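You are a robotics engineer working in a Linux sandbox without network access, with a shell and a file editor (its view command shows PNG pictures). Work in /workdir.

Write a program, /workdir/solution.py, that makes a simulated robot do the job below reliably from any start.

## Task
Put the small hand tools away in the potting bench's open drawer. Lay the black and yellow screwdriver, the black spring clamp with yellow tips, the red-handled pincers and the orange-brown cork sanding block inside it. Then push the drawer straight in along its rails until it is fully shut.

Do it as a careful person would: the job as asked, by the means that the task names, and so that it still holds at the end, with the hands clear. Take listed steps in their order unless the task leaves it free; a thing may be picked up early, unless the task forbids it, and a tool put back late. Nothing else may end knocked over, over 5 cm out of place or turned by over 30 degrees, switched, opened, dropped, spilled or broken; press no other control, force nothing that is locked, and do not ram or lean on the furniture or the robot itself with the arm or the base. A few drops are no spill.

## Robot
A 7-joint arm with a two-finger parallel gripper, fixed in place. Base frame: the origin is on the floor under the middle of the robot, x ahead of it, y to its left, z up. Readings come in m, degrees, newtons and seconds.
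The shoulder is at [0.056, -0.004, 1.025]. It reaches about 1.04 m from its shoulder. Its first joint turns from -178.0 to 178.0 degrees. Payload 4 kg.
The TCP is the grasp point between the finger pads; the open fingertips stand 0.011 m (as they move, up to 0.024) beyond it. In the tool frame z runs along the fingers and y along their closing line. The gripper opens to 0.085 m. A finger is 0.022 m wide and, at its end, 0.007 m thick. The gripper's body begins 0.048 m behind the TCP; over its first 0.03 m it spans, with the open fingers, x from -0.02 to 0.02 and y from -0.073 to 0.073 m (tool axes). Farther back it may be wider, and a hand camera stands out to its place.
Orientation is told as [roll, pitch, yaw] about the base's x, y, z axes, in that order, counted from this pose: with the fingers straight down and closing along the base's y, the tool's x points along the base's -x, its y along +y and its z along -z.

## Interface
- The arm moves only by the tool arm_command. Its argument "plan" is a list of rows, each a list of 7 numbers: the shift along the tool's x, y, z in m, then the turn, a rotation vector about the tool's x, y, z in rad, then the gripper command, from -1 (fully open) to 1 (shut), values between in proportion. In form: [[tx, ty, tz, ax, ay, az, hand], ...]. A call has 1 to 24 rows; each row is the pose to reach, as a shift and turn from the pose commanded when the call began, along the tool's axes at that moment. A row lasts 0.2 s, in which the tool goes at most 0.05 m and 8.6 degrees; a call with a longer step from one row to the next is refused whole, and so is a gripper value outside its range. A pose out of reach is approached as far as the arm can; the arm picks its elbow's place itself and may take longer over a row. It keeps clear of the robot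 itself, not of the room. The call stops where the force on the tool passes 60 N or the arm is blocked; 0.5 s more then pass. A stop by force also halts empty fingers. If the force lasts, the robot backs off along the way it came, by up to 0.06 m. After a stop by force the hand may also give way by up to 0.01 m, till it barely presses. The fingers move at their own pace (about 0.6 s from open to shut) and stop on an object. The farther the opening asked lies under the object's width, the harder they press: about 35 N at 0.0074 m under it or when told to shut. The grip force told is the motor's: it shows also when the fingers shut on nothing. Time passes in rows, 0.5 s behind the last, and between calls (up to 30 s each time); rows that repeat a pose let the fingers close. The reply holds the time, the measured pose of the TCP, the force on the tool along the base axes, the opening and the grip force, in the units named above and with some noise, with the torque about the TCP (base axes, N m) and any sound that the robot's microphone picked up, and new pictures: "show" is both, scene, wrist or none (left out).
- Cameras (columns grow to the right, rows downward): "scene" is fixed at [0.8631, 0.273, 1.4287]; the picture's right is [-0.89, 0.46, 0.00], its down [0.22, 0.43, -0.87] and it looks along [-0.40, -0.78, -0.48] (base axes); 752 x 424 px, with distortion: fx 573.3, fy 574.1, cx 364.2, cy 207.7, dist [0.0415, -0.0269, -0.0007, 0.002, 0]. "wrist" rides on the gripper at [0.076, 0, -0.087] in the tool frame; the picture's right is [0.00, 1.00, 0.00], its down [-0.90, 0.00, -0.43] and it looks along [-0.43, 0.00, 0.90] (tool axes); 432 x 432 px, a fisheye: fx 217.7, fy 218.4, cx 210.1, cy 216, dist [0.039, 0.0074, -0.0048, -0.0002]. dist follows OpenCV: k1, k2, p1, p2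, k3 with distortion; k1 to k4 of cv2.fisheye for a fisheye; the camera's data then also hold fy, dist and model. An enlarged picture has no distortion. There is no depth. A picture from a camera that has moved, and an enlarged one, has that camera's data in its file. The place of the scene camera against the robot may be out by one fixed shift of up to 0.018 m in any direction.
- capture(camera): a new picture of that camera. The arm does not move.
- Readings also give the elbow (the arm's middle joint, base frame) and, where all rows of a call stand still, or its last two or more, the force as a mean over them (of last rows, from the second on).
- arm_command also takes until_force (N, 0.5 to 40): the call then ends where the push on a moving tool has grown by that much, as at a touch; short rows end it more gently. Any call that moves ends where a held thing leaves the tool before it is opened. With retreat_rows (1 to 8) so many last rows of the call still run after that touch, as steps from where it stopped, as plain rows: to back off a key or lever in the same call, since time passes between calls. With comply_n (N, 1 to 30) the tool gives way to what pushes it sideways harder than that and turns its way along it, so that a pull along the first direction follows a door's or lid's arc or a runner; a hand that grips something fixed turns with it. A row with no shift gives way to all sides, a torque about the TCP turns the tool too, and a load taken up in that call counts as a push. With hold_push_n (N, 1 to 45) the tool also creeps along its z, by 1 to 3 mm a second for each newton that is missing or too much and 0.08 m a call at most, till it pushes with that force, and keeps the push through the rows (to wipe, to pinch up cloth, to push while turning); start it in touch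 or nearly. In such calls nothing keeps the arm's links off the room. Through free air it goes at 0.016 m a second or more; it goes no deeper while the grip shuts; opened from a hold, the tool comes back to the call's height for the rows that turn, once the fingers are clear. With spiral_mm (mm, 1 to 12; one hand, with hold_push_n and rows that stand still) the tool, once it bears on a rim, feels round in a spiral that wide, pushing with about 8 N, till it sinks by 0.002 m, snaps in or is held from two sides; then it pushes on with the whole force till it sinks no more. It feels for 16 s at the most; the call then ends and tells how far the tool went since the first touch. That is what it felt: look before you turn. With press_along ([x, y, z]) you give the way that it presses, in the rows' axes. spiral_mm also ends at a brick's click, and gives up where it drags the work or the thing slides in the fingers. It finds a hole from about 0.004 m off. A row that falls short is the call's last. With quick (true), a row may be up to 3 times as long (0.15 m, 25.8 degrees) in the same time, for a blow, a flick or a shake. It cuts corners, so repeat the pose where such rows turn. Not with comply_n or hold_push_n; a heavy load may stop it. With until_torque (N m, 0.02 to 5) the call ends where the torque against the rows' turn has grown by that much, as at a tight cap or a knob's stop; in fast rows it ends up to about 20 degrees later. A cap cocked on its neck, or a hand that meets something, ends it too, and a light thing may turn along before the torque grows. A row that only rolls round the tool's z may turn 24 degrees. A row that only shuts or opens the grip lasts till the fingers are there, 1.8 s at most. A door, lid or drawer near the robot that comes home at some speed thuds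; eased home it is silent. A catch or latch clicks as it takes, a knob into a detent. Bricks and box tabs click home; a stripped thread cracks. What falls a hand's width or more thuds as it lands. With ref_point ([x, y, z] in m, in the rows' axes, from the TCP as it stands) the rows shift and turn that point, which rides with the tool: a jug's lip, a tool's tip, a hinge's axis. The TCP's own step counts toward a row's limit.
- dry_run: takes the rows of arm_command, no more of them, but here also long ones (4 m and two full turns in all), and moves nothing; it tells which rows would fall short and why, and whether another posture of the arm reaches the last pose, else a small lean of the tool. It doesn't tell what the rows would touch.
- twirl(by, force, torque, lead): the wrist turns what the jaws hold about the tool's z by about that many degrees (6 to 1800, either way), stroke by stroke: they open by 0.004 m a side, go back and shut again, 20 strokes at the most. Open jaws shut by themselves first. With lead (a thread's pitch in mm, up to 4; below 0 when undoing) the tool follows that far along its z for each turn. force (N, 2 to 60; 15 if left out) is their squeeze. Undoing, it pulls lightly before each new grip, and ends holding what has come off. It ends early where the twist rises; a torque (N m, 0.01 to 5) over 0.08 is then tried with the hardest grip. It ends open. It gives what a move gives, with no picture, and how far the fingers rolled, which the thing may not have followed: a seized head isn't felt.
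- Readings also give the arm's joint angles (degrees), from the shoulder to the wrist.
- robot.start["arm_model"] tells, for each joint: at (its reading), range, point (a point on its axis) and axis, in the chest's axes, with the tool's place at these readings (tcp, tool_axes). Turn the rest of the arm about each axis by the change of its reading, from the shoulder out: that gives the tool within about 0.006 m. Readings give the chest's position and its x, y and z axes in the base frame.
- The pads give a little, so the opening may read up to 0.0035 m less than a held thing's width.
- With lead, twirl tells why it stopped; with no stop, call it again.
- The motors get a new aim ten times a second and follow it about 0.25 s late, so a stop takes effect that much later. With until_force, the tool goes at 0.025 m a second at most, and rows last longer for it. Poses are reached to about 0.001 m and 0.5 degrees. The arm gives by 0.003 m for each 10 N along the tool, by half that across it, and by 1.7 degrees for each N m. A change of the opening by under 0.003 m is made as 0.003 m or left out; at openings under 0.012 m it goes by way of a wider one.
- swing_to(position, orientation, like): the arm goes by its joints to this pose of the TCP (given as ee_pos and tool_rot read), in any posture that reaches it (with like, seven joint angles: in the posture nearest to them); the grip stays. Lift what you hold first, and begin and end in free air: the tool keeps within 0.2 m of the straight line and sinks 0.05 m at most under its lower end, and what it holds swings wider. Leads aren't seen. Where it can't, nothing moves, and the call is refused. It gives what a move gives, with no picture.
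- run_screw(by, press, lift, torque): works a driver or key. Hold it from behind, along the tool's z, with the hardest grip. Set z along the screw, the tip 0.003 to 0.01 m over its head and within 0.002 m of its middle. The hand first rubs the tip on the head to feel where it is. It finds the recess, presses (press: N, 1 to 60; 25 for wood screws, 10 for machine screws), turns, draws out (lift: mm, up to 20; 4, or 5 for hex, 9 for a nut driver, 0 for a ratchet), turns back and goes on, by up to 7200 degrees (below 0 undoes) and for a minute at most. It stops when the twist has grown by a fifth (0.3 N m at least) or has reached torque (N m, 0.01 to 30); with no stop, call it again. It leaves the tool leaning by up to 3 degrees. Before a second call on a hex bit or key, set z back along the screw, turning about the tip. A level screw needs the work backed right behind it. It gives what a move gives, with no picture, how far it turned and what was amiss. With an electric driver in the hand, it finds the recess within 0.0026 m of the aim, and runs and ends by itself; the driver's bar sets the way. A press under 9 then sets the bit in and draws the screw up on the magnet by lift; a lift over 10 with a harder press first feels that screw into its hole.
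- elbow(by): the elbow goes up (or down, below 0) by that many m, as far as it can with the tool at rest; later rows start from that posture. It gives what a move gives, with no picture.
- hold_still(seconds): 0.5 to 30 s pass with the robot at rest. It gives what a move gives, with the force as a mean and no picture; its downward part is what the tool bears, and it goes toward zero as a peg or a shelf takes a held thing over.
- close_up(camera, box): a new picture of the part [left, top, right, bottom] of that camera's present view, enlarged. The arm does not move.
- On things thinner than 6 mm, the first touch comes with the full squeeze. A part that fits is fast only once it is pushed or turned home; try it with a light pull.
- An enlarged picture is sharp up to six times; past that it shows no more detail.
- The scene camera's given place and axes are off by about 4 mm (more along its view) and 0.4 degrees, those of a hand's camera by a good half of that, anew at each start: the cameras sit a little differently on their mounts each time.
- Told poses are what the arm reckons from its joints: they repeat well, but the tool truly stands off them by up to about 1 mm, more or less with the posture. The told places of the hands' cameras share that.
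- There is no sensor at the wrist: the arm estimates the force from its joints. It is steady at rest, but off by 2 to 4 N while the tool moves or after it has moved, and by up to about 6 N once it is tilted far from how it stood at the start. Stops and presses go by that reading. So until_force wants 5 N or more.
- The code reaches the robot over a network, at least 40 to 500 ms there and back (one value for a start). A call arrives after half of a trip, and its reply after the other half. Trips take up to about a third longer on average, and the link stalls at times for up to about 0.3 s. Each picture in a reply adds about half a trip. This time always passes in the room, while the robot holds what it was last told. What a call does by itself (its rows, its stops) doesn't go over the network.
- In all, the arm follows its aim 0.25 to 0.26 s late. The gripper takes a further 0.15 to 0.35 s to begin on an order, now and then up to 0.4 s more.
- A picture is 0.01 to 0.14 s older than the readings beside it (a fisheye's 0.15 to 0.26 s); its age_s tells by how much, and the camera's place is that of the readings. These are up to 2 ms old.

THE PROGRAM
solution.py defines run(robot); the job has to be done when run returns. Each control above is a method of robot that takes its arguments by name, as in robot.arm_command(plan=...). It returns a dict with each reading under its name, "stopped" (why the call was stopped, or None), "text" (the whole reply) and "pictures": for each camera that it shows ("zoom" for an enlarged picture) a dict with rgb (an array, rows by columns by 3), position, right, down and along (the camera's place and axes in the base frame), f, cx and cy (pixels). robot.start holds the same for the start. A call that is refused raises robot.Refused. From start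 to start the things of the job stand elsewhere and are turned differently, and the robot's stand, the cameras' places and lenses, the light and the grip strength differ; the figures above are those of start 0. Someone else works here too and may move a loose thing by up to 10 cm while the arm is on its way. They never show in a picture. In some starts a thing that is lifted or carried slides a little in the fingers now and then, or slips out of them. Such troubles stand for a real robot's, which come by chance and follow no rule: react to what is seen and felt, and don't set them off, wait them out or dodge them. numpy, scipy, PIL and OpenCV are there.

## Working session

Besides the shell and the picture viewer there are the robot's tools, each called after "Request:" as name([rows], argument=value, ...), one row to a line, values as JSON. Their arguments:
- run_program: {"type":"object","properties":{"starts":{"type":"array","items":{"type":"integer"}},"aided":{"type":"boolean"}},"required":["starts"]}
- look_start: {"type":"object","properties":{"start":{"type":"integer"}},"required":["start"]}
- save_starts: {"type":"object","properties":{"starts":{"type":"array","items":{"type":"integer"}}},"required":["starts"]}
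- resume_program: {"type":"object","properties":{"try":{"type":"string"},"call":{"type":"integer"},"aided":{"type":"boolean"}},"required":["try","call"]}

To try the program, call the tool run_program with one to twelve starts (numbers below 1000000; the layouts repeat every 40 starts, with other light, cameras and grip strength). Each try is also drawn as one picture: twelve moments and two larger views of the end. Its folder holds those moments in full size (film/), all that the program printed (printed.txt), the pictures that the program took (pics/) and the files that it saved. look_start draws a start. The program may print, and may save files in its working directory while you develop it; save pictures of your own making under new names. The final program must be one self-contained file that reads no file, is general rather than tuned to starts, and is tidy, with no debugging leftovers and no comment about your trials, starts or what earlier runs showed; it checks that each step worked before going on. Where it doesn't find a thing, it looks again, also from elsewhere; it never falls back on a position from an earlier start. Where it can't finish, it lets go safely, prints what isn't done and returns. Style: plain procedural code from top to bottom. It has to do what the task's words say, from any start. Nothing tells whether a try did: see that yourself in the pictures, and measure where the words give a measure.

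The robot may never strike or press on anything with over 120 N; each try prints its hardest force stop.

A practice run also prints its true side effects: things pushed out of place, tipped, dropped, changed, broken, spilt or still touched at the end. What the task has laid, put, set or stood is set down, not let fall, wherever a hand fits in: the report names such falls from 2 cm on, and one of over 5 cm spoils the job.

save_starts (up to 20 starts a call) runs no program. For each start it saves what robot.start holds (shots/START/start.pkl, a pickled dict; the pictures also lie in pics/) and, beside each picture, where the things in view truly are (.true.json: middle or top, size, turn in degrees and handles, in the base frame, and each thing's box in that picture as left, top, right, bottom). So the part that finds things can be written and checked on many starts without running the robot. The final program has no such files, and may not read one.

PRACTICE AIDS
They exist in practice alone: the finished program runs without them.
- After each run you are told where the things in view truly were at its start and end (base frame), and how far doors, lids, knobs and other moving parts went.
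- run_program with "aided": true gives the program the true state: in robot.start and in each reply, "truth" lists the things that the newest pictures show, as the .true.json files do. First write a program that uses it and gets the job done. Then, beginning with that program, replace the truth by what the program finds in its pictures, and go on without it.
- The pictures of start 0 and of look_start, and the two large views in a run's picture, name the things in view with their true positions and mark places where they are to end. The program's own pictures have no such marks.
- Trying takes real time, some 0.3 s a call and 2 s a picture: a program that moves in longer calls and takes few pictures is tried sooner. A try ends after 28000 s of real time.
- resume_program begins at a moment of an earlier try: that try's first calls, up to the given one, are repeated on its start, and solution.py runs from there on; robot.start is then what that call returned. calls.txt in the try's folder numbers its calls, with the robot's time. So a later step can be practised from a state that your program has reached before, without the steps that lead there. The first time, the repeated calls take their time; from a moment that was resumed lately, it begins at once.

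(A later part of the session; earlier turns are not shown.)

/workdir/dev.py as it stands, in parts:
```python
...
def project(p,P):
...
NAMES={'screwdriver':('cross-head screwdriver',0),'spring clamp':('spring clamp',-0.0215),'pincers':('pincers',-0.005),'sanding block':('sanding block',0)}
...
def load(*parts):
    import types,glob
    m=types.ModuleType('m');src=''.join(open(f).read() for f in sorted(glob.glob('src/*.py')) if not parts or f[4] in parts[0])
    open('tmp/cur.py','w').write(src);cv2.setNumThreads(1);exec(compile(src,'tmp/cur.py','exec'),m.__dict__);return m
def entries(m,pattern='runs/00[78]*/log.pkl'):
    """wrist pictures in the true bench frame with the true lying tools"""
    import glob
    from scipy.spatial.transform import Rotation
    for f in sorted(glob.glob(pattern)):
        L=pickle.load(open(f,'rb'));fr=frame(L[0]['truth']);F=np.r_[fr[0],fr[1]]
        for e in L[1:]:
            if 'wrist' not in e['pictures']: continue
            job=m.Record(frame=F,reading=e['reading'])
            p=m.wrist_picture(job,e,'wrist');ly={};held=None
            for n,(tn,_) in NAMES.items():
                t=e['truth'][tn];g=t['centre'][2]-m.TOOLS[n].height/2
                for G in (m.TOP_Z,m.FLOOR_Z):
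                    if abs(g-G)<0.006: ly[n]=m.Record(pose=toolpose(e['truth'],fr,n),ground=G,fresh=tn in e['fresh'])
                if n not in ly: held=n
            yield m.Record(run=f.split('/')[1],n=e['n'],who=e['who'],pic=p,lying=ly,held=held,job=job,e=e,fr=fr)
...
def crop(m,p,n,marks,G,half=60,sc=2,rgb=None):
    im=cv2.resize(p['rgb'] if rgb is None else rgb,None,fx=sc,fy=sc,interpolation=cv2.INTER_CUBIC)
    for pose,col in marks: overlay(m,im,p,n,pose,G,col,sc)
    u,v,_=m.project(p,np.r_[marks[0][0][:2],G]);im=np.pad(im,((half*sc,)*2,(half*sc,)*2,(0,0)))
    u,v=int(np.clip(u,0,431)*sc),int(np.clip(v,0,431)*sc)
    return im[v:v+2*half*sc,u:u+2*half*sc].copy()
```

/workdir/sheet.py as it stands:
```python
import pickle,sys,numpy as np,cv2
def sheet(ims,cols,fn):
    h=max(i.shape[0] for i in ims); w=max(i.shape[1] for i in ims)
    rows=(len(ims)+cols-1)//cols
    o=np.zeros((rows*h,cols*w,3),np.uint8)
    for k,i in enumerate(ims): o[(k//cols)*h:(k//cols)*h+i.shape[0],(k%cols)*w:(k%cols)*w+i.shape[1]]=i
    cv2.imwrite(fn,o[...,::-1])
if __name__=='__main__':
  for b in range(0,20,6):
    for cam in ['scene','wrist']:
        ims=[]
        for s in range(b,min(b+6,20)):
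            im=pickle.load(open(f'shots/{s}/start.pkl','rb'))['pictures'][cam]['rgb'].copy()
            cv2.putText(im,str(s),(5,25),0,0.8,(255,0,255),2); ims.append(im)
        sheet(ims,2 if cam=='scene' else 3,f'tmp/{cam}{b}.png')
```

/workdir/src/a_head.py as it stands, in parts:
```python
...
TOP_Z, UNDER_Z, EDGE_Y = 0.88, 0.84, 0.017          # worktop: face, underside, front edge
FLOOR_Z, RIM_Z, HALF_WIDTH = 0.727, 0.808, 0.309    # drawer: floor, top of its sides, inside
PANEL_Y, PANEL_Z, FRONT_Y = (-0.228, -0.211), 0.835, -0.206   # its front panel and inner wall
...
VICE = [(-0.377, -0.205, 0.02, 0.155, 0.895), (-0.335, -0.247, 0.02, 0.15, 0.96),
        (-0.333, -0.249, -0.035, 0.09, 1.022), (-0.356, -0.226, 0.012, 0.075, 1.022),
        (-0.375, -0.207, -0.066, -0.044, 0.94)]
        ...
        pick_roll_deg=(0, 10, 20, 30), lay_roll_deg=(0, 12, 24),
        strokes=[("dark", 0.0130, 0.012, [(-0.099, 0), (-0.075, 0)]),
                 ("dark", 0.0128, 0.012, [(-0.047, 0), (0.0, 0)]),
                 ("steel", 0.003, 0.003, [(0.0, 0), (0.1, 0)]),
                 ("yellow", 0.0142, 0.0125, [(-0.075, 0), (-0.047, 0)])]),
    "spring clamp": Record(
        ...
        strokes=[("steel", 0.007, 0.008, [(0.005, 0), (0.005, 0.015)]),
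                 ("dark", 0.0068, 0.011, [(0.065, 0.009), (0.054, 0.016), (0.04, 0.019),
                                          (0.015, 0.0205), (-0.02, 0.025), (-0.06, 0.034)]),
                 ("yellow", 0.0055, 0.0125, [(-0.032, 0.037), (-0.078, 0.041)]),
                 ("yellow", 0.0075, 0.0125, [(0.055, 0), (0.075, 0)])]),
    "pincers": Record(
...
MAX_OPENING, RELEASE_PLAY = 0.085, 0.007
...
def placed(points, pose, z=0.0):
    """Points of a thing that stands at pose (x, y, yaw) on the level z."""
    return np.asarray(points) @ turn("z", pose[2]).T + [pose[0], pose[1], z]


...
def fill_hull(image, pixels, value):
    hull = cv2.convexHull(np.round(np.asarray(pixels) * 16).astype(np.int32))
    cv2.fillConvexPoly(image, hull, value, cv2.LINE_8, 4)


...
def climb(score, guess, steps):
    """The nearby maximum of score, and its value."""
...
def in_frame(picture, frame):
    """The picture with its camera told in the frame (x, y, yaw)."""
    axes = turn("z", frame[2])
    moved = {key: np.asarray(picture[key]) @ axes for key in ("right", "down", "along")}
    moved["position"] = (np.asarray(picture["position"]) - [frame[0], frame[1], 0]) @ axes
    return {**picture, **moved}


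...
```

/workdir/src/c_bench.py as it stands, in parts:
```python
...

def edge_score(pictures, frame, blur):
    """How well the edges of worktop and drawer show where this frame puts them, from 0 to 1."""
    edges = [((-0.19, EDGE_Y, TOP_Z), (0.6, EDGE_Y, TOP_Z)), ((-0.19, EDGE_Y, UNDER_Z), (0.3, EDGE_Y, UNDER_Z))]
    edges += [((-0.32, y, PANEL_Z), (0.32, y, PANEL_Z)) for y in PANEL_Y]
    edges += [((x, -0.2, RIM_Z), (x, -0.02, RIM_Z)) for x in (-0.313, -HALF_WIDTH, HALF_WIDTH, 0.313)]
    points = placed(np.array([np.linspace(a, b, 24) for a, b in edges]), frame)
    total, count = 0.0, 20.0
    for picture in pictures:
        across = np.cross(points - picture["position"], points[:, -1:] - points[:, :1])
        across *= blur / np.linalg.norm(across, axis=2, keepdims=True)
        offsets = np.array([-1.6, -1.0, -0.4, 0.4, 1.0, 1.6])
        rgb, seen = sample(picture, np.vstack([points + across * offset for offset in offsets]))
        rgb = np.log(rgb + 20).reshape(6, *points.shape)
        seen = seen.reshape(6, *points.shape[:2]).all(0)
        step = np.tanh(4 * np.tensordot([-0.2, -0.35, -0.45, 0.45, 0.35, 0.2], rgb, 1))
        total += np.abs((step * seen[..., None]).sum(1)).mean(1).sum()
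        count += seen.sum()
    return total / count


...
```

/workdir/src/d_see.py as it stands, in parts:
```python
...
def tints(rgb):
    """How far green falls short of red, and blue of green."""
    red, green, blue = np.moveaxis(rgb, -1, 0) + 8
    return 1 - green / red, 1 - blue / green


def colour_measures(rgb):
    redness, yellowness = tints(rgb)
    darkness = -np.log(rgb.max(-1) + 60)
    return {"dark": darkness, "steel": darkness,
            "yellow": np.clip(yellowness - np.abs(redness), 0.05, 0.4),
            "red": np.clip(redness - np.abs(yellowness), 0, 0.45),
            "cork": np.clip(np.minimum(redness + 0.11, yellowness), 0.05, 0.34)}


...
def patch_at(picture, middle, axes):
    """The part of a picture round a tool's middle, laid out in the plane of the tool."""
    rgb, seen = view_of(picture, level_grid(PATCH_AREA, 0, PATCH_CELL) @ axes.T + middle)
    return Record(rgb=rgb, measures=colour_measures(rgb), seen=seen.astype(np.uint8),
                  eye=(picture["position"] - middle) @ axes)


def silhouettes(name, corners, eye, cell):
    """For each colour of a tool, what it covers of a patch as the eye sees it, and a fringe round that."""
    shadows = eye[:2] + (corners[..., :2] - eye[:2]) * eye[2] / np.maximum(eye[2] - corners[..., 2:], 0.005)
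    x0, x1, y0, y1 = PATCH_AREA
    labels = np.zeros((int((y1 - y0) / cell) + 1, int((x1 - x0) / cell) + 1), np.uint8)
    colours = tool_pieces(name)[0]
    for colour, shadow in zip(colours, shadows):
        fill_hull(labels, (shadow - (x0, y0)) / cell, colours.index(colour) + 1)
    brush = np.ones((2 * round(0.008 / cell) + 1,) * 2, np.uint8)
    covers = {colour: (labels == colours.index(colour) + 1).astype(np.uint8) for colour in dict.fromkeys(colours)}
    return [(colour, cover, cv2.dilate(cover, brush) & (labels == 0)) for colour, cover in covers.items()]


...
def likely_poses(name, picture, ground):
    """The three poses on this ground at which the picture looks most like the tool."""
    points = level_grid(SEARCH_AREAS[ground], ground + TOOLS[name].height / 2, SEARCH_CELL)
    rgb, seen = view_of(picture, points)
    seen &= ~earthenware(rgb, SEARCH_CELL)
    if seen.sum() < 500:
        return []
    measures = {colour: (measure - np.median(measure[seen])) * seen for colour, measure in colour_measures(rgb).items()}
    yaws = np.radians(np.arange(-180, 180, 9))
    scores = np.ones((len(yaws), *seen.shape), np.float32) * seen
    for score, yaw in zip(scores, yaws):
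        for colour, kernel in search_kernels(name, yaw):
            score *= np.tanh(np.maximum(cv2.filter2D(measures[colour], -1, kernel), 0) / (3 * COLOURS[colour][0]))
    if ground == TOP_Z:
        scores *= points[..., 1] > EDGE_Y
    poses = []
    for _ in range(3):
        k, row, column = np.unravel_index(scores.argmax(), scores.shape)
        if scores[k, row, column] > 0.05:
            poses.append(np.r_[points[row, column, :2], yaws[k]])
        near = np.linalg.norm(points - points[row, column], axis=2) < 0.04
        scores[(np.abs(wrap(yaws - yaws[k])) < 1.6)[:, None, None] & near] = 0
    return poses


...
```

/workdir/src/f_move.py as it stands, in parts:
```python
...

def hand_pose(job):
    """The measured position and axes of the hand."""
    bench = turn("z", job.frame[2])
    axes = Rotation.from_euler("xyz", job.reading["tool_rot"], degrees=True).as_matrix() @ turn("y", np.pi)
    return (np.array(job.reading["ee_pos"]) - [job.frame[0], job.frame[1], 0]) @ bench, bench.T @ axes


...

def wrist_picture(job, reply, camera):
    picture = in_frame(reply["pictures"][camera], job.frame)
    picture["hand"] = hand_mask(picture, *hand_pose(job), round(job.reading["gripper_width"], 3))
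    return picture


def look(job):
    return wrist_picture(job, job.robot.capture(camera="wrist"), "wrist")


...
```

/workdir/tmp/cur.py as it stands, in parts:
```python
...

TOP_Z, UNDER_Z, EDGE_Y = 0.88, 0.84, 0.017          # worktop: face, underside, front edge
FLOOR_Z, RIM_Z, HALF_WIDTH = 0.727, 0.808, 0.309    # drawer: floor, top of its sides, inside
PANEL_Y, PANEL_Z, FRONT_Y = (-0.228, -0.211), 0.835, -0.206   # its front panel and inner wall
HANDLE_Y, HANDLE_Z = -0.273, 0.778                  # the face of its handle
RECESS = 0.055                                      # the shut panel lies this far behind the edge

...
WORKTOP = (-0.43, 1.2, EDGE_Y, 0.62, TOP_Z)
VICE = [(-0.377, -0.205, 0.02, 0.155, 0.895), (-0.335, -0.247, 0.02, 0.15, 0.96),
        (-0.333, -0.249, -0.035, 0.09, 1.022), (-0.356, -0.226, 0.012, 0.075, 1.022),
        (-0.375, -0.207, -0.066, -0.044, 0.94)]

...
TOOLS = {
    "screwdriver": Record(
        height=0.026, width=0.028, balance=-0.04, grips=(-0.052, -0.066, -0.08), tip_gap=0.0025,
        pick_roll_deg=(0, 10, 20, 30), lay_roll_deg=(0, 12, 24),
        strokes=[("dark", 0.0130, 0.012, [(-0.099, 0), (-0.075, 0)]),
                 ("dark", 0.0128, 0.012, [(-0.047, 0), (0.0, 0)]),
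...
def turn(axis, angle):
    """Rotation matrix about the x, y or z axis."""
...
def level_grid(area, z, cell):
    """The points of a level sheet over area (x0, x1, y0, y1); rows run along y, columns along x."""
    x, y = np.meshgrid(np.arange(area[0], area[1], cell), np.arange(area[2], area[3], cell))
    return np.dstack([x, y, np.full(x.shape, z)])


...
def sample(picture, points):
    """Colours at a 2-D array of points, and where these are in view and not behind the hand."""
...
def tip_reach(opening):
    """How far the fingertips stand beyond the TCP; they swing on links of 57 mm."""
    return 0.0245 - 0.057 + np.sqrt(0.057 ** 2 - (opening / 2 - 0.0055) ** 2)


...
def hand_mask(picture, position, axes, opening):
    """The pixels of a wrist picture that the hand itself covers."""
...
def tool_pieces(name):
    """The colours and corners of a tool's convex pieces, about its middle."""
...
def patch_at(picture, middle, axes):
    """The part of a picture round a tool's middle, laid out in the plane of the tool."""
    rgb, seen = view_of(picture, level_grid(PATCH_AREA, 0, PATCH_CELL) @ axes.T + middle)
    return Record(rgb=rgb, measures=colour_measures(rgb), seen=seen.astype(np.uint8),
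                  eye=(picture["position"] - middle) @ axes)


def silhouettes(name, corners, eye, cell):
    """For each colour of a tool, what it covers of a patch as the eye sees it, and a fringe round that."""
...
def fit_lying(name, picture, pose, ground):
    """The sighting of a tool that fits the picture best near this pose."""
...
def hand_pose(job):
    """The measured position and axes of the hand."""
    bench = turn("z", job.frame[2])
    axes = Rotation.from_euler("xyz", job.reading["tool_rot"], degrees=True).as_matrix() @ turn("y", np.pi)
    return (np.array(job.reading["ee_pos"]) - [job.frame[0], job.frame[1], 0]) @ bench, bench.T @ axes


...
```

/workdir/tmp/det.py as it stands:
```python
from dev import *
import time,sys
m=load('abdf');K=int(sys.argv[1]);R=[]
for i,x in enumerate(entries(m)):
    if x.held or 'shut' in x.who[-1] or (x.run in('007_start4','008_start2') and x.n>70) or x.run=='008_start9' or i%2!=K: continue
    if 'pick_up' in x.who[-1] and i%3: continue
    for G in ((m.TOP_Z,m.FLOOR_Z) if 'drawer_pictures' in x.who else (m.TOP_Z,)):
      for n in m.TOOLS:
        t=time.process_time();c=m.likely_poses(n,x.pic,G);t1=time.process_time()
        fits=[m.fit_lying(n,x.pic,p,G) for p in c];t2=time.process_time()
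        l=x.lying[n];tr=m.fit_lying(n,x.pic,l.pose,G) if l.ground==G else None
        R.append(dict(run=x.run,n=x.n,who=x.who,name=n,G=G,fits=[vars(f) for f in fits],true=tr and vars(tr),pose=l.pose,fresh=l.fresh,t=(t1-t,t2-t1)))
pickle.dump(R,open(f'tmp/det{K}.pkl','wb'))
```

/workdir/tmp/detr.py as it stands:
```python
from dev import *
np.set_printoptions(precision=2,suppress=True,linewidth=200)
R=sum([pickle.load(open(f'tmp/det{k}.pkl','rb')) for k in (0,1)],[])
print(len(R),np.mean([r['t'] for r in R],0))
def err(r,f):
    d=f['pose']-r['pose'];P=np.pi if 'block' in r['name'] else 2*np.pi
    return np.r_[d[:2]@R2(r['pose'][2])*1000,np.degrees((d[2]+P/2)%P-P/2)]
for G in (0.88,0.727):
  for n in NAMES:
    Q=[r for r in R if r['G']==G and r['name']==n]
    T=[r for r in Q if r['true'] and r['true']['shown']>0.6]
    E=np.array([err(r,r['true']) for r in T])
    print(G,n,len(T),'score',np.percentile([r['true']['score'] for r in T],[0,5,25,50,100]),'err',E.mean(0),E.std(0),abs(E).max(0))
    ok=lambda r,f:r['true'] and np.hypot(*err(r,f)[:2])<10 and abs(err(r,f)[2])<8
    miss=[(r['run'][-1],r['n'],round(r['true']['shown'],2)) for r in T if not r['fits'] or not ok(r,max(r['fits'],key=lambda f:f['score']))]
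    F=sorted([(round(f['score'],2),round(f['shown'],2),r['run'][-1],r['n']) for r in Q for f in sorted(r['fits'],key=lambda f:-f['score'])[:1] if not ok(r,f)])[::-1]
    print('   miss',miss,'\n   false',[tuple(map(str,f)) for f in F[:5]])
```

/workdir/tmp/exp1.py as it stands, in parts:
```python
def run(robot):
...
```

View /workdir/tmp/s.png

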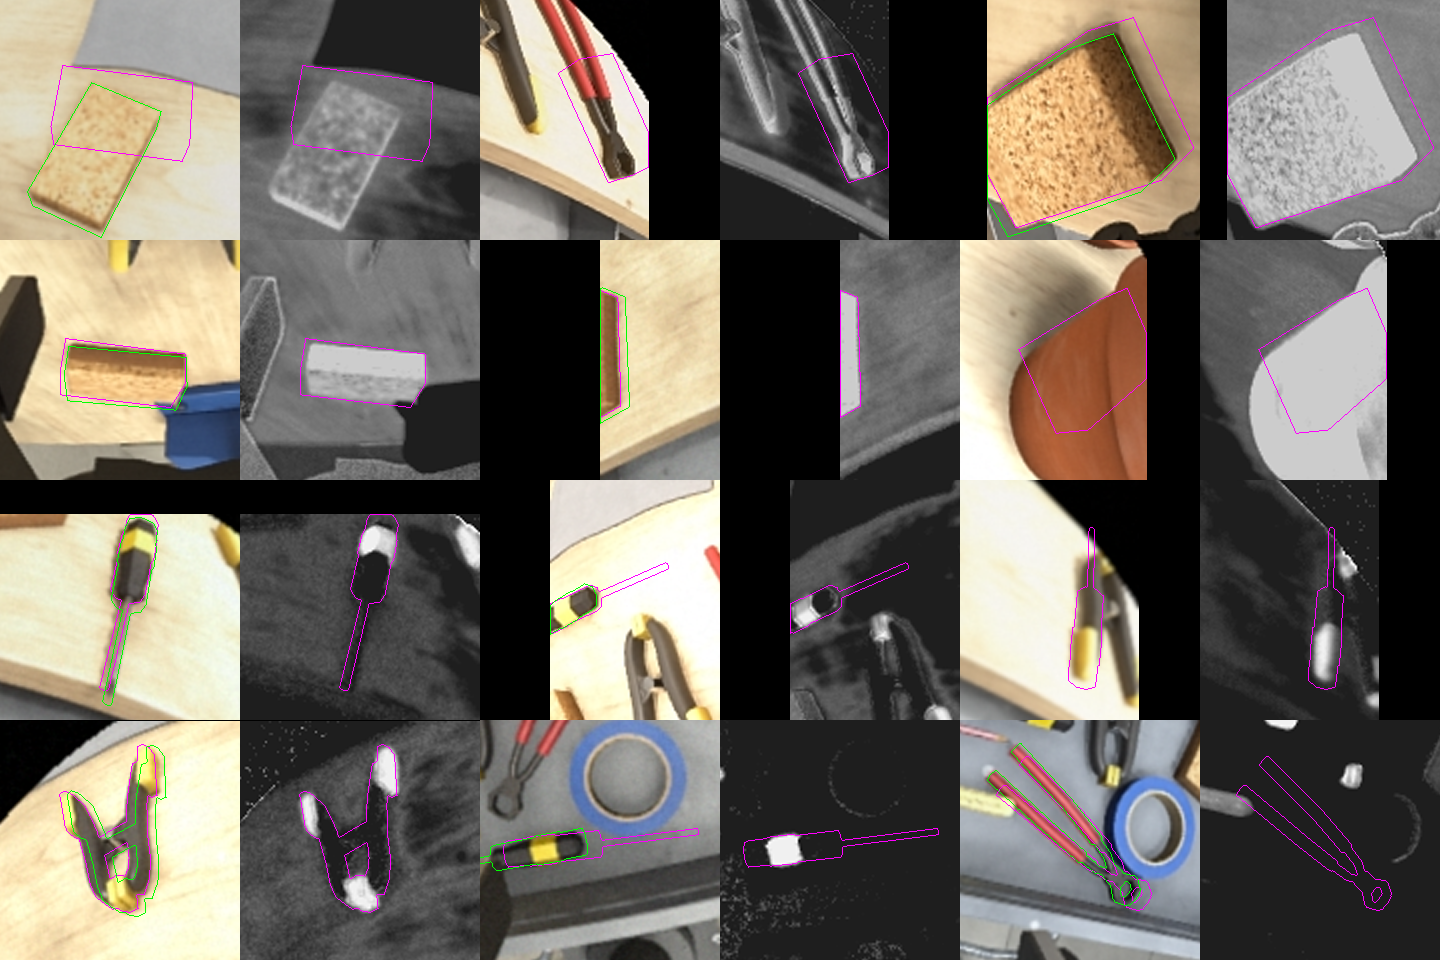

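```bash
cd /workdir && cat > tmp/a.py <<'E'
from dev import *
m=load('abdf');X={(x.run[-1],x.n):x for x in entries(m)}
ims=[]
for s,k,n in [('6',12,'screwdriver'),('4',17,'screwdriver'),('0',6,'screwdriver'),('4',38,'spring clamp'),('6',33,'spring clamp'),('1',53,'pincers')]:
    x=X[s,k];l=m.fit_lying(n,x.pic,x.lying[n].pose,0.88);z=0.88+m.TOOLS[n].height/2
    A=m.turn('z',l.pose[2]);mid=np.r_[l.pose[:2],z]
    rgb,_=m.sample(x.pic,m.level_grid(m.PATCH_AREA,0,0.0005)@A.T+mid);im=rgb.astype(np.uint8)
    for c,cov,fr in m.silhouettes(n,m.tool_pieces(n)[1],(x.pic['position']-mid)@A,0.0005):
        cv2.drawContours(im,cv2.findContours(cov,cv2.RETR_LIST,1)[0],-1,(0,255,255),1)
    ims.append(im[50:270,20:540])
for s in '058':
    x=X[s,8];p=x.pic;pos,ax=m.hand_pose(x.job);w=x.job.reading['gripper_width'];print(w,((p['position']-pos)@ax).round(4),(p['along']@ax).round(4),p['f'],p['cx'],p['cy'])
    sc=4;im=cv2.resize(p['rgb'],None,fx=sc,fy=sc,interpolation=cv2.INTER_CUBIC);z=m.tip_reach(0.085);two=[]
    for sd in (-1,1):
        P=np.array([(-.011,.0425,z-.037),(-.011,.0425,z),(.011,.0425,z),(.011,.0495,z),(.011,.0495,z-0.037)])*[1,sd,1]
        u,v,_=m.project(p,P@ax.T+pos);cv2.polylines(im,[np.round(((np.c_[u,v]+.5)*sc-.5)*8).astype(np.int32)],False,(0,255,0),1,cv2.LINE_AA,3)
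        two.append(im[int(v[2]*sc)-30:int(v[2]*sc)+250,int(u[2]*sc)-130:int(u[2]*sc)+130])
    ims.append(np.hstack(two))
sheet(ims,3,'tmp/s.png')
E
python3 - < tmp/a.py
```

```text
0.0852 [ 0.0764 -0.0001 -0.0878] [-4.295e-01 -6.000e-04  9.030e-01] 217.7 210.1 216.0
0.0851 [ 0.0764 -0.0004 -0.087 ] [-0.4301  0.0012  0.9027] 217.7 210.1 216.0
0.0851 [ 0.0766  0.0008 -0.0876] [-4.322e-01  2.000e-04  9.018e-01] 217.7 210.1 216.0
```

View /workdir/tmp/s.png

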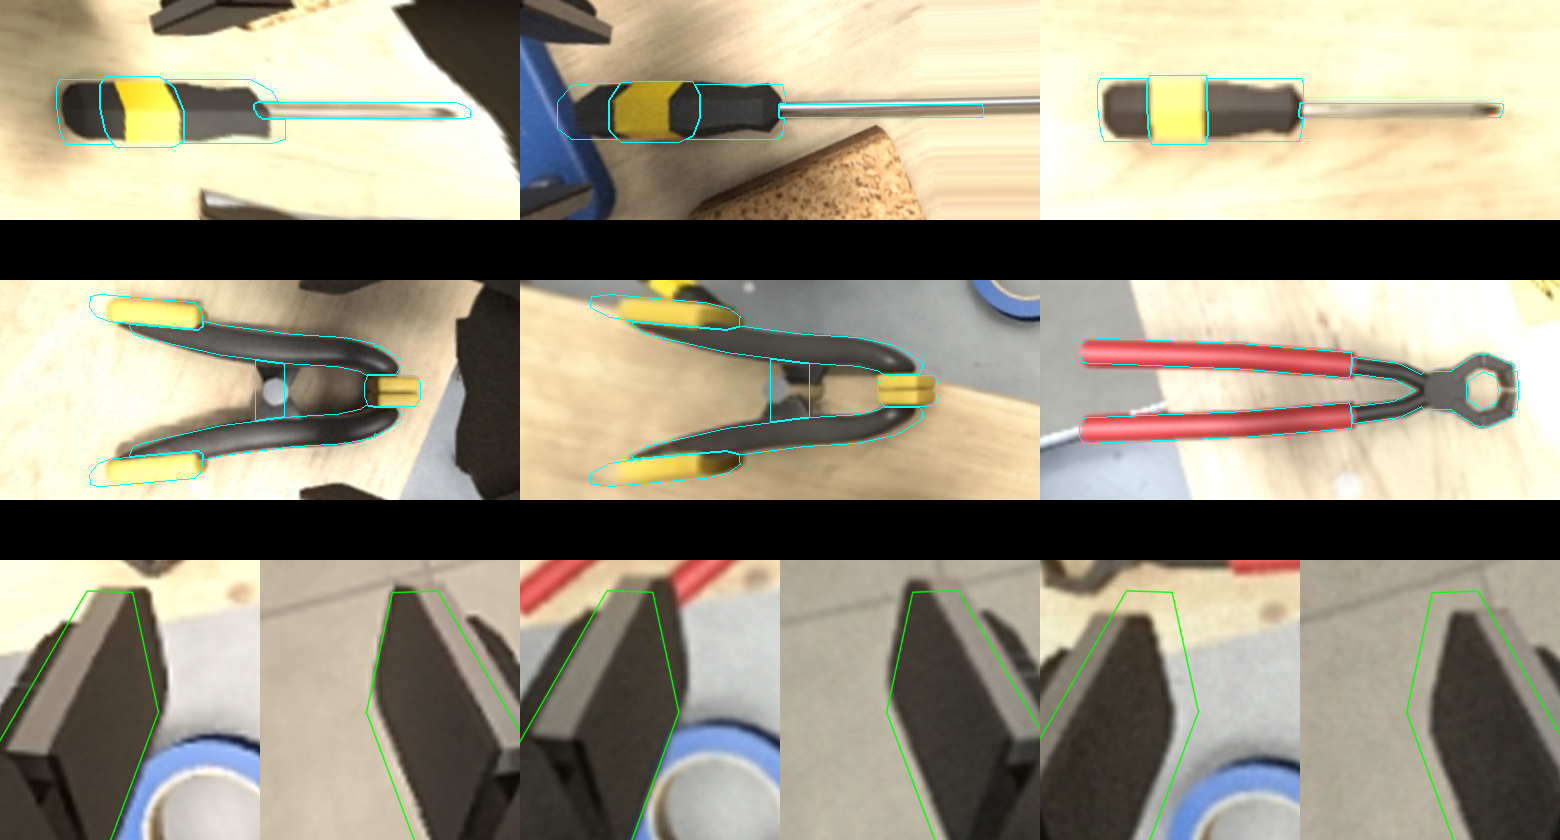

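```bash
cd /workdir && python3 - <<'E'
import re
def sub(fn,a,b):
    s=open(fn).read();assert a in s,(fn,a);open(fn,'w').write(s.replace(a,b))
sub('src/a_head.py','''[("dark", 0.0130, 0.012, [(-0.099, 0), (-0.075, 0)]),
                 ("dark", 0.0128, 0.012, [(-0.047, 0), (0.0, 0)]),
                 ("steel", 0.003, 0.003, [(0.0, 0), (0.1, 0)]),
                 ("yellow", 0.0142, 0.0125, [(-0.075, 0), (-0.047, 0)])]),''','''[("steel", 0.003, 0.003, [(0.0, 0), (0.1, 0)]),
                 ("dark", 0.0103, 0.0095, [(-0.03, 0), (-0.002, 0)]),
                 ("dark", 0.0127, 0.0115, [(-0.047, 0), (-0.03, 0)]),
                 ("yellow", 0.0138, 0.0125, [(-0.074, 0), (-0.047, 0)]),
                 ("dark", 0.0127, 0.011, [(-0.097, 0), (-0.074, 0)])]),''')
sub('src/a_head.py','("dark", 0.0068, 0.011, [(0.065, 0.009), (0.054, 0.016), (0.04, 0.019),\n                                          (0.015, 0.0205), (-0.02, 0.025), (-0.06, 0.034)]),','("dark", 0.0065, 0.0115, [(0.065, 0.009), (0.054, 0.016), (0.04, 0.019),\n                                           (0.015, 0.0205), (-0.02, 0.025), (-0.06, 0.035)]),')
sub('src/a_head.py','("yellow", 0.0055, 0.0125, [(-0.032, 0.037), (-0.078, 0.041)])','("yellow", 0.0055, 0.0095, [(-0.032, 0.037), (-0.076, 0.041)])')
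sub('src/a_head.py','("yellow", 0.0075, 0.0125, [(0.055, 0), (0.075, 0)])','("yellow", 0.007, 0.0105, [(0.057, 0), (0.075, 0)])')
s=open('src/c_bench.py').read()
s=s[:s.index('def edge_score')]+'''def edge_score(pictures, edges, blur):
    """How well these straight edges, given by their ends, show in the pictures: from 0 to 1."""
    points = np.linspace(edges[:, 0], edges[:, 1], 24, axis=1)
    offsets = np.array([-1.6, -1.0, -0.4, 0.4, 1.0, 1.6])
    total, count = 0.0, 20.0
    for picture in pictures:
        across = np.cross(points - picture["position"], points[:, -1:] - points[:, :1])
        across *= blur / np.linalg.norm(across, axis=2, keepdims=True)
        rgb, seen = sample(picture, np.vstack([points + across * offset for offset in offsets]))
        rgb = np.log(rgb + 60).reshape(6, *points.shape)
        seen = seen.reshape(6, *points.shape[:2]).all(0)
        step = np.tanh(3 * np.tensordot([-0.2, -0.35, -0.45, 0.45, 0.35, 0.2], rgb, 1))
        total += np.abs((step * seen[..., None]).sum(1)).mean(1).sum()
        count += seen.sum()
    return total / count


def fit_bench(pictures, frame):
    """The frame nearby in which the edges of worktop, vice and drawer fit the pictures best, and its score."""
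    edges = [((-0.19, EDGE_Y, TOP_Z), (0.5, EDGE_Y, TOP_Z)), ((-0.19, EDGE_Y, UNDER_Z), (0.3, EDGE_Y, UNDER_Z)),
             ((VICE[0][1], 0.04, 0.888), (VICE[0][1], 0.14, 0.888)),
             ((-0.3, FRONT_Y, FLOOR_Z), (0.3, FRONT_Y, FLOOR_Z))]
    edges += [((-0.32, y, PANEL_Z), (0.32, y, PANEL_Z)) for y in PANEL_Y]
    edges += [((x, -0.19, z), (x, -0.02, z)) for x in (-HALF_WIDTH, HALF_WIDTH) for z in (FLOOR_Z, RIM_Z)]

    def score(trial, blur=0.008):
        return edge_score(pictures, placed(edges, trial), blur)

    shifts = np.arange(-0.08, 0.081, 0.008)
    for trials in ((0,), shifts, np.radians(np.arange(-10, 11, 2))), (shifts, (0,), (0,)):
        frame = max((frame + turn("z", frame[2]) @ trial for trial in itertools.product(*trials)), key=score)
    for blur in (0.005, 0.0025):
        frame, best = climb(functools.partial(score, blur=blur), frame, (blur, blur, 3 * blur))
    return frame, best


def camera_offset(shots):
    """How far the wrist camera sits from its told place, judged by the outlines of the open fingertips."""
    y, z = MAX_OPENING / 2, tip_reach(MAX_OPENING)
    outline = np.array([(-0.011, y, z - 0.03), (-0.011, y, z), (0.011, y, z), (0.011, y + 0.006, z)])
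    edges = np.vstack([np.stack([outline[:-1], outline[1:]], 1) * (1, side, 1) for side in (-1, 1)])

    def score(offset, blur):
        return sum(edge_score([shot.picture], (edges - offset) @ shot.axes.T + shot.position, blur) for shot in shots)

    offset = np.zeros(3)
    for blur in (0.003, 0.0012, 0.0005):
        offset, _ = climb(functools.partial(score, blur=blur), offset, (blur, blur, blur))
    return offset if np.linalg.norm(offset) < 0.016 else np.zeros(3)


'''
open('src/c_bench.py','w').write(s)
sub('src/f_move.py','''def hand_pose(job):
    """The measured position and axes of the hand."""
    bench = turn("z", job.frame[2])
    axes = Rotation.from_euler("xyz", job.reading["tool_rot"], degrees=True).as_matrix() @ turn("y", np.pi)
    return (np.array(job.reading["ee_pos"]) - [job.frame[0], job.frame[1], 0]) @ bench, bench.T @ axes
''','''def told_pose(reading):
    """The measured position and axes of the hand in the base frame."""
    axes = Rotation.from_euler("xyz", reading["tool_rot"], degrees=True).as_matrix() @ turn("y", np.pi)
    return np.array(reading["ee_pos"]), axes


def hand_pose(job):
    """The same in the bench frame."""
    bench = turn("z", job.frame[2])
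    position, axes = told_pose(job.reading)
    return (position - [job.frame[0], job.frame[1], 0]) @ bench, bench.T @ axes
''')
sub('src/f_move.py','''def wrist_picture(job, reply, camera):
    picture = in_frame(reply["pictures"][camera], job.frame)
    picture["hand"] = hand_mask(picture, *hand_pose(job), round(job.reading["gripper_width"], 3))
    return picture


def look(job):
    return wrist_picture(job, job.robot.capture(camera="wrist"), "wrist")
''','''def wrist_shot(reply, reading):
    """A wrist picture as it was told, with the state of the hand."""
    position, axes = told_pose(reading)
    return Record(picture=reply["pictures"]["wrist"], position=position, axes=axes, opening=reading["gripper_width"])


def wrist_picture(job, shot):
    """A shot's picture in the bench frame, from the camera's true place and with the hand masked."""
    picture = {**shot.picture, "position": shot.picture["position"] + shot.axes @ job.camera_offset, "shot": shot}
    picture["hand"] = hand_mask(picture, shot.position, shot.axes, round(shot.opening, 3))
    return in_frame(picture, job.frame)


def look(job):
    return wrist_picture(job, wrist_shot(job.robot.capture(camera="wrist"), job.reading))
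''')
sub('dev.py',"        for e in L[1:]:\n","        off=m.camera_offset([m.wrist_shot(e,e['reading']) for e in L[:5]])\n        for e in L[1:]:\n")
sub('dev.py',"reading=e['reading'])\n            p=m.wrist_picture(job,e,'wrist')","reading=e['reading'],camera_offset=off)\n            p=m.wrist_picture(job,m.wrist_shot(e,e['reading']))")
# matching
sub('src/d_see.py','''"cork": np.clip(np.minimum(redness + 0.11, yellowness), 0.05, 0.34)}''','''"cork": np.clip(warmth, wood, wood + 0.13)}''')
sub('src/d_see.py','''def colour_measures(rgb):
    redness, yellowness = tints(rgb)
''','''def colour_measures(rgb, seen):
    """How much each point of a sheet has of each colour. Cork is what is warmer than the wood in view."""
    redness, yellowness = tints(rgb)
    warmth = cv2.blur(np.minimum(redness + 0.11, yellowness), (3, 3))
    wood = float(np.clip(np.percentile(np.append(warmth[seen & (warmth > 0.08)], 0.1), 40), 0.1, 0.22))
''')
sub('src/d_see.py','colour_measures(rgb),','colour_measures(rgb, seen),')
sub('src/d_see.py','colour_measures(rgb).items','colour_measures(rgb, seen).items')
sub('src/d_see.py','''    for colour, shadow in zip(colours, shadows):
        fill_hull(labels, (shadow - (x0, y0)) / cell, colours.index(colour) + 1)
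    brush = np.ones((2 * round(0.008 / cell) + 1,) * 2, np.uint8)
''','''    for k in np.argsort(-np.linalg.norm(corners.mean(1) - eye, axis=1)):
        fill_hull(labels, (shadows[k] - (x0, y0)) / cell, colours.index(colours[k]) + 1)
    brush = np.ones((2 * round((0.016 if "cork" in colours else 0.007) / cell) + 1,) * 2, np.uint8)
''')
E
cat > tmp/a.py <<'E'
from dev import *
import glob,time
np.set_printoptions(precision=1,suppress=True,linewidth=200)
m=load('abcdf');rng=np.random.default_rng(0)
for f in sorted(glob.glob('runs/00[78]*/log.pkl')):
    L=pickle.load(open(f,'rb'));fr=frame(L[0]['truth']);F=np.r_[fr[0],fr[1]]
    sh=[m.wrist_shot(e,e['reading']) for e in L[:5]];t=time.time()
    off=m.camera_offset(sh);t1=time.time();o=[]
    job=m.Record(frame=F,camera_offset=off);P=[m.wrist_picture(job,s) for s in sh[1:]]
    for k in range(2):
        g,sc=m.fit_bench(P[:2],rng.uniform(-1,1,3)*(0.06,0.06,0.13));o+=[g*(1000,1000,57.3),round(sc,2)]
    g,sc=m.fit_bench(P,rng.uniform(-1,1,3)*(0.06,0.06,0.13));o+=[g*(1000,1000,57.3),round(sc,2)]
    print(f[14],off*1000,m.camera_offset(sh[1:3])*1000,*o,'%.1f %.1f'%(t1-t,time.time()-t1))
E
python3 - < tmp/a.py
```

```text
3 [ 1.5 -0.6  3.1] [ 1.5 -0.6  3.4] [-3.5  3.9 -0.1] 0.45 [-3.6  3.9 -0.1] 0.45 [-2.5  3.5 -0.1] 0.4 0.2 1.2
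4 [ 0.9 -1.5 -1.2] [ 1.1 -1.7 -1.3] [-1.1  1.4 -0.2] 0.51 [-1.2  1.4 -0.2] 0.51 [-0.6  1.2 -0.3] 0.48 0.2 1.2
0 [ 0.5 -1.8 -2.2] [ 0.6 -1.9 -2.3] [-1.6  2.   0.2] 0.53 [-1.6  2.   0.2] 0.53 [-1.4  1.8  0.1] 0.49 0.3 1.2
1 [ 2.3  2.  -0.2] [ 2.3  1.7 -0.2] [-0.   2.2 -0.1] 0.54 [-0.1  2.4 -0.1] 0.54 [ 0.   1.9 -0.1] 0.5 0.3 1.5
2 [1.9 0.3 1.2] [1.9 0.1 1. ] [-1.4  1.7 -0.1] 0.45 [-1.6  1.6 -0.1] 0.45 [-1.   1.5 -0.1] 0.42 0.2 1.4
5 [-0.1 -1.2 -3.6] [-0.3 -1.3 -3.5] [-1.2  3.6 -0.4] 0.53 [-1.2  3.6 -0.4] 0.53 [-1.4  3.4 -0.3] 0.48 0.3 1.2
6 [-1.2 -0.9 -2.2] [-1.  -0.6 -2.5] [-1.6  3.5 -0.1] 0.51 [-1.6  3.6 -0.2] 0.51 [-1.4  3.3 -0.2] 0.48 0.2 1.3
7 [-0.7 -0.7  2.7] [-0.7 -0.6  2.7] [-1.   2.9 -0.1] 0.5 [-0.9  3.  -0.1] 0.5 [-0.6  2.7 -0.2] 0.46 0.3 1.3
8 [-3.1  0.3  9.4] [-2.8  0.4  9.9] [-1.5  2.2  0.2] 0.51 [ -1.6 -14.8   0.5] 0.41 [-1.3  1.8  0.1] 0.48 0.3 1.2
9 [-3.8 -0.6  1.8] [-3.7 -0.5  1.9] [-1.5  3.  -0.2] 0.51 [-1.5  3.1 -0.2] 0.51 [-1.5  3.2 -0.2] 0.5 0.2 1.2
```

```bash
cd /workdir && cat > tmp/a.py <<'E'
from dev import *
m=load('abcdf');X=[x for x in entries(m) if x.run!='008_start9' and 'shut' not in x.who[-1] and x.n<100]
# edge-strength tomography: cross-sections through the furniture
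def tomo(o,e1,e2,line,n=120,res=0.0005):
    acc=np.zeros((n,n));cnt=np.zeros((n,n))+3
    a,b=np.meshgrid((np.arange(n)-n/2)*res,(n/2-np.arange(n))*res)
    for x in X:
        tot=0;c=0
        for t in np.linspace(-1,1,5):
            rgb,seen=m.sample(x.pic,np.array(o)+a[...,None]*e1+b[...,None]*e2+t*np.array(line))
            if seen.mean()>0.99: tot=tot+np.log(rgb+60);c+=1
        if c>=2:
            g=(tot/c).astype(np.float32);g=np.hypot(cv2.Sobel(g,-1,1,0),cv2.Sobel(g,-1,0,1)).mean(2);acc+=np.tanh(g*2);cnt+=1
    im=cv2.resize((acc/cnt/(acc/cnt).max()*255).astype(np.uint8),None,fx=3,fy=3);im=np.dstack([im]*3)
    for k in range(-2,3):
        q=int(n*1.5+k*60+1);col=(255,0,0) if k==0 else (0,120,0);im[q,::3]=col;im[::3,q]=col
    cv2.putText(im,str(o),(3,14),0,0.5,(255,255,0),1);return im
Y,Z,Xx=np.array([0,1,0.]),np.array([0,0,1.]),np.array([1,0,0.])
sheet([tomo((0.1,0.017,0.86),Y,Z,(0.2,0,0)),tomo((0,-0.22,0.835),Y,Z,(0.25,0,0)),tomo((0,-0.206,0.727),Y,Z,(0.25,0,0)),tomo((-0.205,0.09,0.888),Xx,Z,(0,0.03,0)),
 tomo((0.309,-0.1,0.727),Xx,Z,(0,0.07,0)),tomo((0.309,-0.1,0.808),Xx,Z,(0,0.07,0)),tomo((-0.309,-0.14,0.727),Xx,Z,(0,0.04,0)),tomo((-0.309,-0.14,0.808),Xx,Z,(0,0.04,0))],4,'tmp/s.png')
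E
python3 - < tmp/a.py
```

```text
(no output)
```

View /workdir/tmp/s.png

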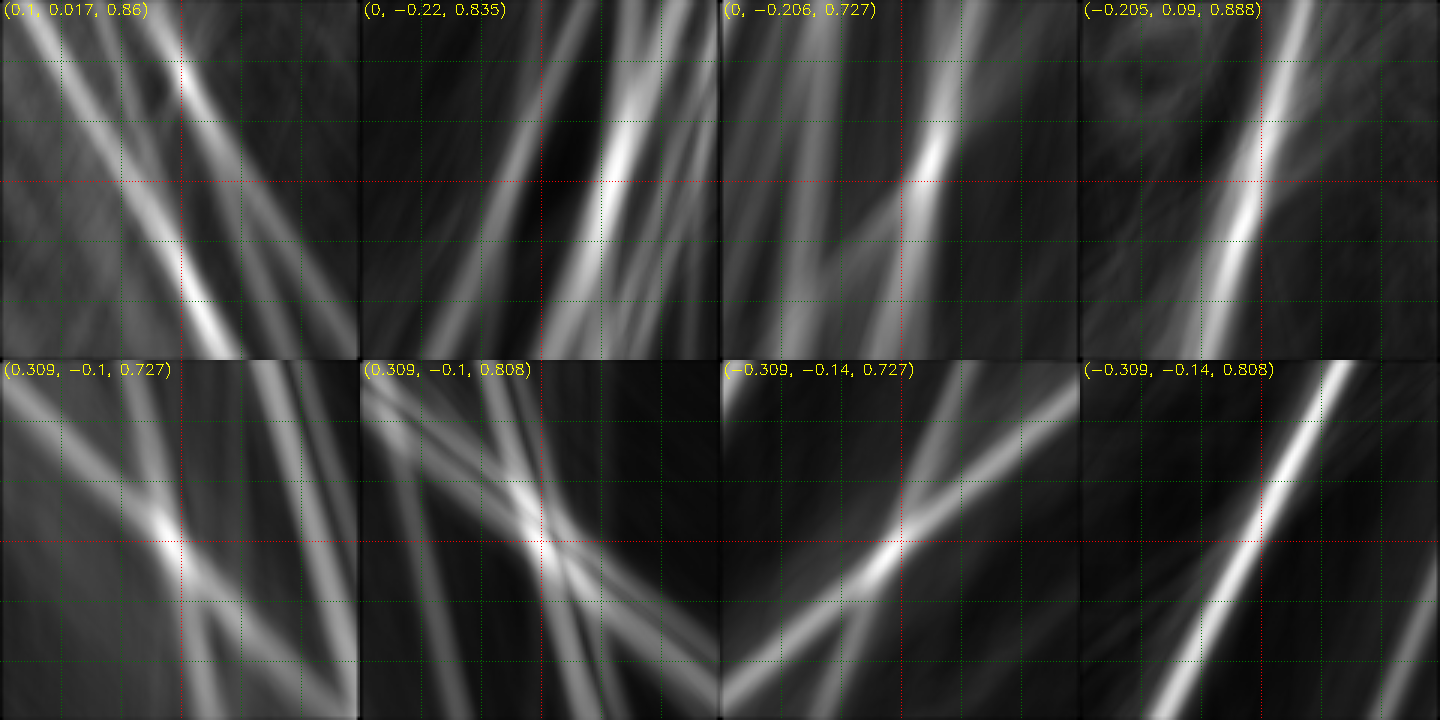

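```bash
cd /workdir && cat > ed.py <<'E'
def sub(fn,a,b,count=1):
    fn=__import__('glob').glob(f'src/{fn}_*.py')[0] if len(fn)==1 else fn
    s=open(fn).read();assert s.count(a)==count,(fn,a,s.count(a));open(fn,'w').write(s.replace(a,b))
def fun(fn,name,new):
    import re
    fn=__import__('glob').glob(f'src/{fn}_*.py')[0]
    s=open(fn).read();i=s.index(f'def {name}(');j=s.find('\n\n\n',i);j=len(s) if j<0 else j+3
    open(fn,'w').write(s[:i]+(new.strip('\n')+'\n\n\n' if new else '')+s[j:])
E
python3 - <<'E'
from ed import *
sub('a','0.88, 0.84, 0.017 ','0.88, 0.846, 0.017')
sub('a','(-0.228, -0.211), 0.835, -0.206','(-0.226, -0.208), 0.835, -0.202')
sub('a','RECESS = 0.055','RECESS = 0.057')
sub('a','(-0.377, -0.205,','(-0.375, -0.207,')
sub('c','''    for trials in ((0,), shifts, np.radians(np.arange(-10, 11, 2))), (shifts, (0,), (0,)):
        frame = max((frame + turn("z", frame[2]) @ trial for trial in itertools.product(*trials)), key=score)
''','''    turns = np.radians(np.arange(-10, 11, 2))
    for trials, blur in [(([0], shifts, turns), 0.008), ((shifts, [0], [0]), 0.008), (([0], shifts / 2, turns / 4), 0.004)]:
        frames = [frame + turn("z", frame[2]) @ trial for trial in itertools.product(*trials)]
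        frame = max(frames, key=functools.partial(score, blur=blur))
''')
sub('c','blur=0.008):','blur):')
E
cat > tmp/bf.py <<'E'
from dev import *
import glob,time
np.set_printoptions(precision=1,suppress=True,linewidth=200)
m=load('abcdf');rng=np.random.default_rng(0)
for f in sorted(glob.glob('runs/00[78]*/log.pkl')):
    L=pickle.load(open(f,'rb'));fr=frame(L[0]['truth']);F=np.r_[fr[0],fr[1]]
    sh=[m.wrist_shot(e,e['reading']) for e in L[:5]];o=[]
    job=m.Record(frame=F,camera_offset=m.camera_offset(sh));P=[m.wrist_picture(job,s) for s in sh[1:]]
    for k in range(10):
        g,sc=m.fit_bench(P,rng.uniform(-1,1,3)*(0.07,0.07,0.15));o+=[np.r_[g*(1000,1000,57.3),sc*100]]
    print(f[14],np.mean(o,0),np.ptp(o,0),'wrong',[round(m.fit_bench(P,np.array(g))[1],2) for g in [(0.2,0,0),(0,0.2,0),(0,0,0.7)]])
E
python3 - < tmp/bf.py; sed -i "s/load('abdf')/load('abcdf')/" tmp/det.py
time (OMP_NUM_THREADS=1 python3 - 0 < tmp/det.py & OMP_NUM_THREADS=1 python3 - 1 < tmp/det.py; wait); python3 - < tmp/detr.py | tr -d "'"
```

```text
3 [-2.7  1.4 -0.  41.1] [0.8 0.3 0.1 0.1] wrong [np.float64(0.23), np.float64(0.18), np.float64(0.05)]
4 [-0.6 -1.2 -0.2 47.3] [0.2 0.1 0.  0. ] wrong [np.float64(0.24), np.float64(0.21), np.float64(0.06)]
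0 [-1.8 -0.4  0.3 51.3] [0.1 0.2 0.  0. ] wrong [np.float64(0.31), np.float64(0.21), np.float64(0.09)]
1 [ 0.1 -0.1 -0.  51. ] [0.1 0.1 0.  0. ] wrong [np.float64(0.25), np.float64(0.1), np.float64(0.07)]
2 [-0.6 -0.6 -0.1 42.6] [0.4 0.2 0.1 0. ] wrong [np.float64(0.2), np.float64(0.11), np.float64(0.06)]
5 [-1.1  1.1 -0.3 48.1] [0.1 0.1 0.  0. ] wrong [np.float64(0.27), np.float64(0.21), np.float64(0.06)]
6 [-1.8  1.1 -0.1 48.6] [0.3 0.2 0.1 0.2] wrong [np.float64(0.21), np.float64(0.23), np.float64(0.06)]
7 [-0.6  0.6 -0.1 48. ] [0.1 0.1 0.  0. ] wrong [np.float64(0.28), np.float64(0.19), np.float64(0.07)]
8 [-1.2 -0.3  0.2 50.3] [0.1 0.2 0.  0. ] wrong [np.float64(0.28), np.float64(0.2), np.float64(0.06)]
9 [-2.2  0.3 -0.  50.7] [0.5 0.2 0.1 0. ] wrong [np.float64(0.27), np.float64(0.18), np.float64(0.08)]
824 [0.88 0.11]
0.88 screwdriver 35 score [0.76 0.77 0.8  0.83 0.88] err [-0.92  0.46  0.01] [2.05 2.73 0.84] [4.82 5.18 2.23]
   miss [(0, 8, 0.67)] 
   false [(0.64, 0.83, 0, 8), (0.58, 0.31, 2, 29), (0.55, 0.71, 0, 31), (0.54, 0.76, 1, 34), (0.53, 0.41, 3, 58)]
0.88 spring clamp 52 score [0.51 0.57 0.64 0.68 0.78] err [-0.14 -0.14 -0.13] [2.4  2.15 0.81] [6.07 5.45 2.44]
   miss [(6, 6, 0.73)] 
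   false [(0.62, 0.36, 8, 29), (0.61, 0.5, 1, 30), (0.6, 0.53, 1, 5), (0.35, 0.79, 4, 17), (0.18, 1.0, 6, 6)]
0.88 pincers 52 score [0.71 0.72 0.81 0.83 0.87] err [ 1.18  0.6  -0.02] [1.44 1.92 0.45] [4.39 4.62 1.48]
   miss [] 
   false [(0.45, 0.92, 5, 29), (0.45, 0.88, 5, 50), (0.45, 0.88, 5, 4)]
0.88 sanding block 49 score [0.45 0.58 0.67 0.74 0.87] err [ 0.59 -0.5   2.08] [ 4.86  4.86 11.5 ] [28.13 24.99 80.6 ]
   miss [(5, 6, 1.0), (5, 29, 0.7), (7, 6, 1.0), (8, 4, 0.61), (5, 4, 0.7), (5, 27, 0.79), (6, 6, 1.0)] 
   false [(0.8, 0.75, 2, 33), (0.79, 0.67, 2, 62), (0.76, 0.97, 3, 52), (0.71, 1.0, 6, 6), (0.71, 0.92, 7, 6)]
0.727 screwdriver 58 score [0.69 0.71 0.73 0.77 0.86] err [-0.48 -0.7   0.74] [2.25 1.76 1.58] [4.11 5.94 3.69]
   miss [(8, 90, 0.76)] 
   false [(0.64, 0.92, 8, 90), (0.41, 0.9, 5, 48), (0.4, 0.91, 5, 69), (0.4, 0.9, 5, 90), (0.35, 1.0, 1, 3)]
0.727 spring clamp 44 score [0.4  0.41 0.48 0.55 0.62] err [-2.06 -1.66  0.1 ] [2.96 2.58 0.94] [8.34 6.27 2.2 ]
   miss [] 
   false [(0.27, 0.77, 6, 31), (0.24, 0.92, 2, 27), (0.16, 0.88, 4, 32)]
0.727 pincers 26 score [0.59 0.61 0.67 0.75 0.84] err [2.49 0.74 0.06] [2.56 2.3  0.33] [7.58 4.47 0.76]
   miss [(1, 93, 1.0)] 
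   false [(0.49, 1.0, 1, 93)]
0.727 sanding block 11 score [0.35 0.38 0.57 0.65 0.78] err [ 0.54  2.4  -1.75] [4.81 2.95 3.02] [7.66 6.78 9.02]
   miss [(1, 93, 0.92), (5, 92, 0.76)] 
   false [(0.64, 0.27, 5, 92), (0.45, 0.52, 6, 74), (0.45, 0.27, 6, 53), (0.39, 0.54, 7, 72), (0.39, 0.53, 7, 50)]
real	7m16.985s
user	14m10.304s
sys	0m2.941s
```

```bash
cd /workdir && cat > tmp/show.py <<'E'
from dev import *
import sys
m=load('abcdf');X={(x.run,x.n):x for x in entries(m)}
R=sum([pickle.load(open(f'tmp/det{k}.pkl','rb')) for k in (0,1)],[])
ims=[]
for name,G,L in eval(sys.argv[1]):
  name=[n for n in NAMES if name in n][0]
  for s,k in L:
    r=[r for r in R if r['run'][-1]==str(s) and r['n']==k and r['name']==name and r['G']==G][0];p=X[r['run'],k].pic
    f=max(r['fits'] or [r['true']],key=lambda f:f['score']);mk=[(f['pose'],(255,0,255)),(r['pose'],(0,255,0))]
    pa=m.patch_at(p,np.r_[f['pose'][:2],G+m.TOOLS[name].height/2],m.turn('z',f['pose'][2]))
    me=pa.measures['cork' if 'block' in name else 'yellow'];me=(me-me.min())/np.ptp(me)*255
    me=np.dstack([me,me,np.where(pa.seen,me,160)]).astype(np.uint8)
    a=crop(m,p,name,mk,G);cv2.putText(a,'%d/%d %.2f t%.2f'%(s,k,f['score'],r['true']['score'] if r['true'] else 0),(2,14),0,0.5,(0,0,255),1)
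    ims+=[a,np.vstack([pa.rgb.astype(np.uint8)[5:-4],me[5:-4]])]
sheet(ims,6,'tmp/s.png')
E
python3 - "[('block',.88,[(5,6),(5,29),(7,6),(6,6),(2,33),(3,52)]),('clamp',.88,[(6,6)]),('screw',.88,[(0,8)]),('screw',.727,[(8,90)]),('block',.727,[(1,93),(5,92),(6,74)])]" < tmp/show.py
```

```text
(no output)
```

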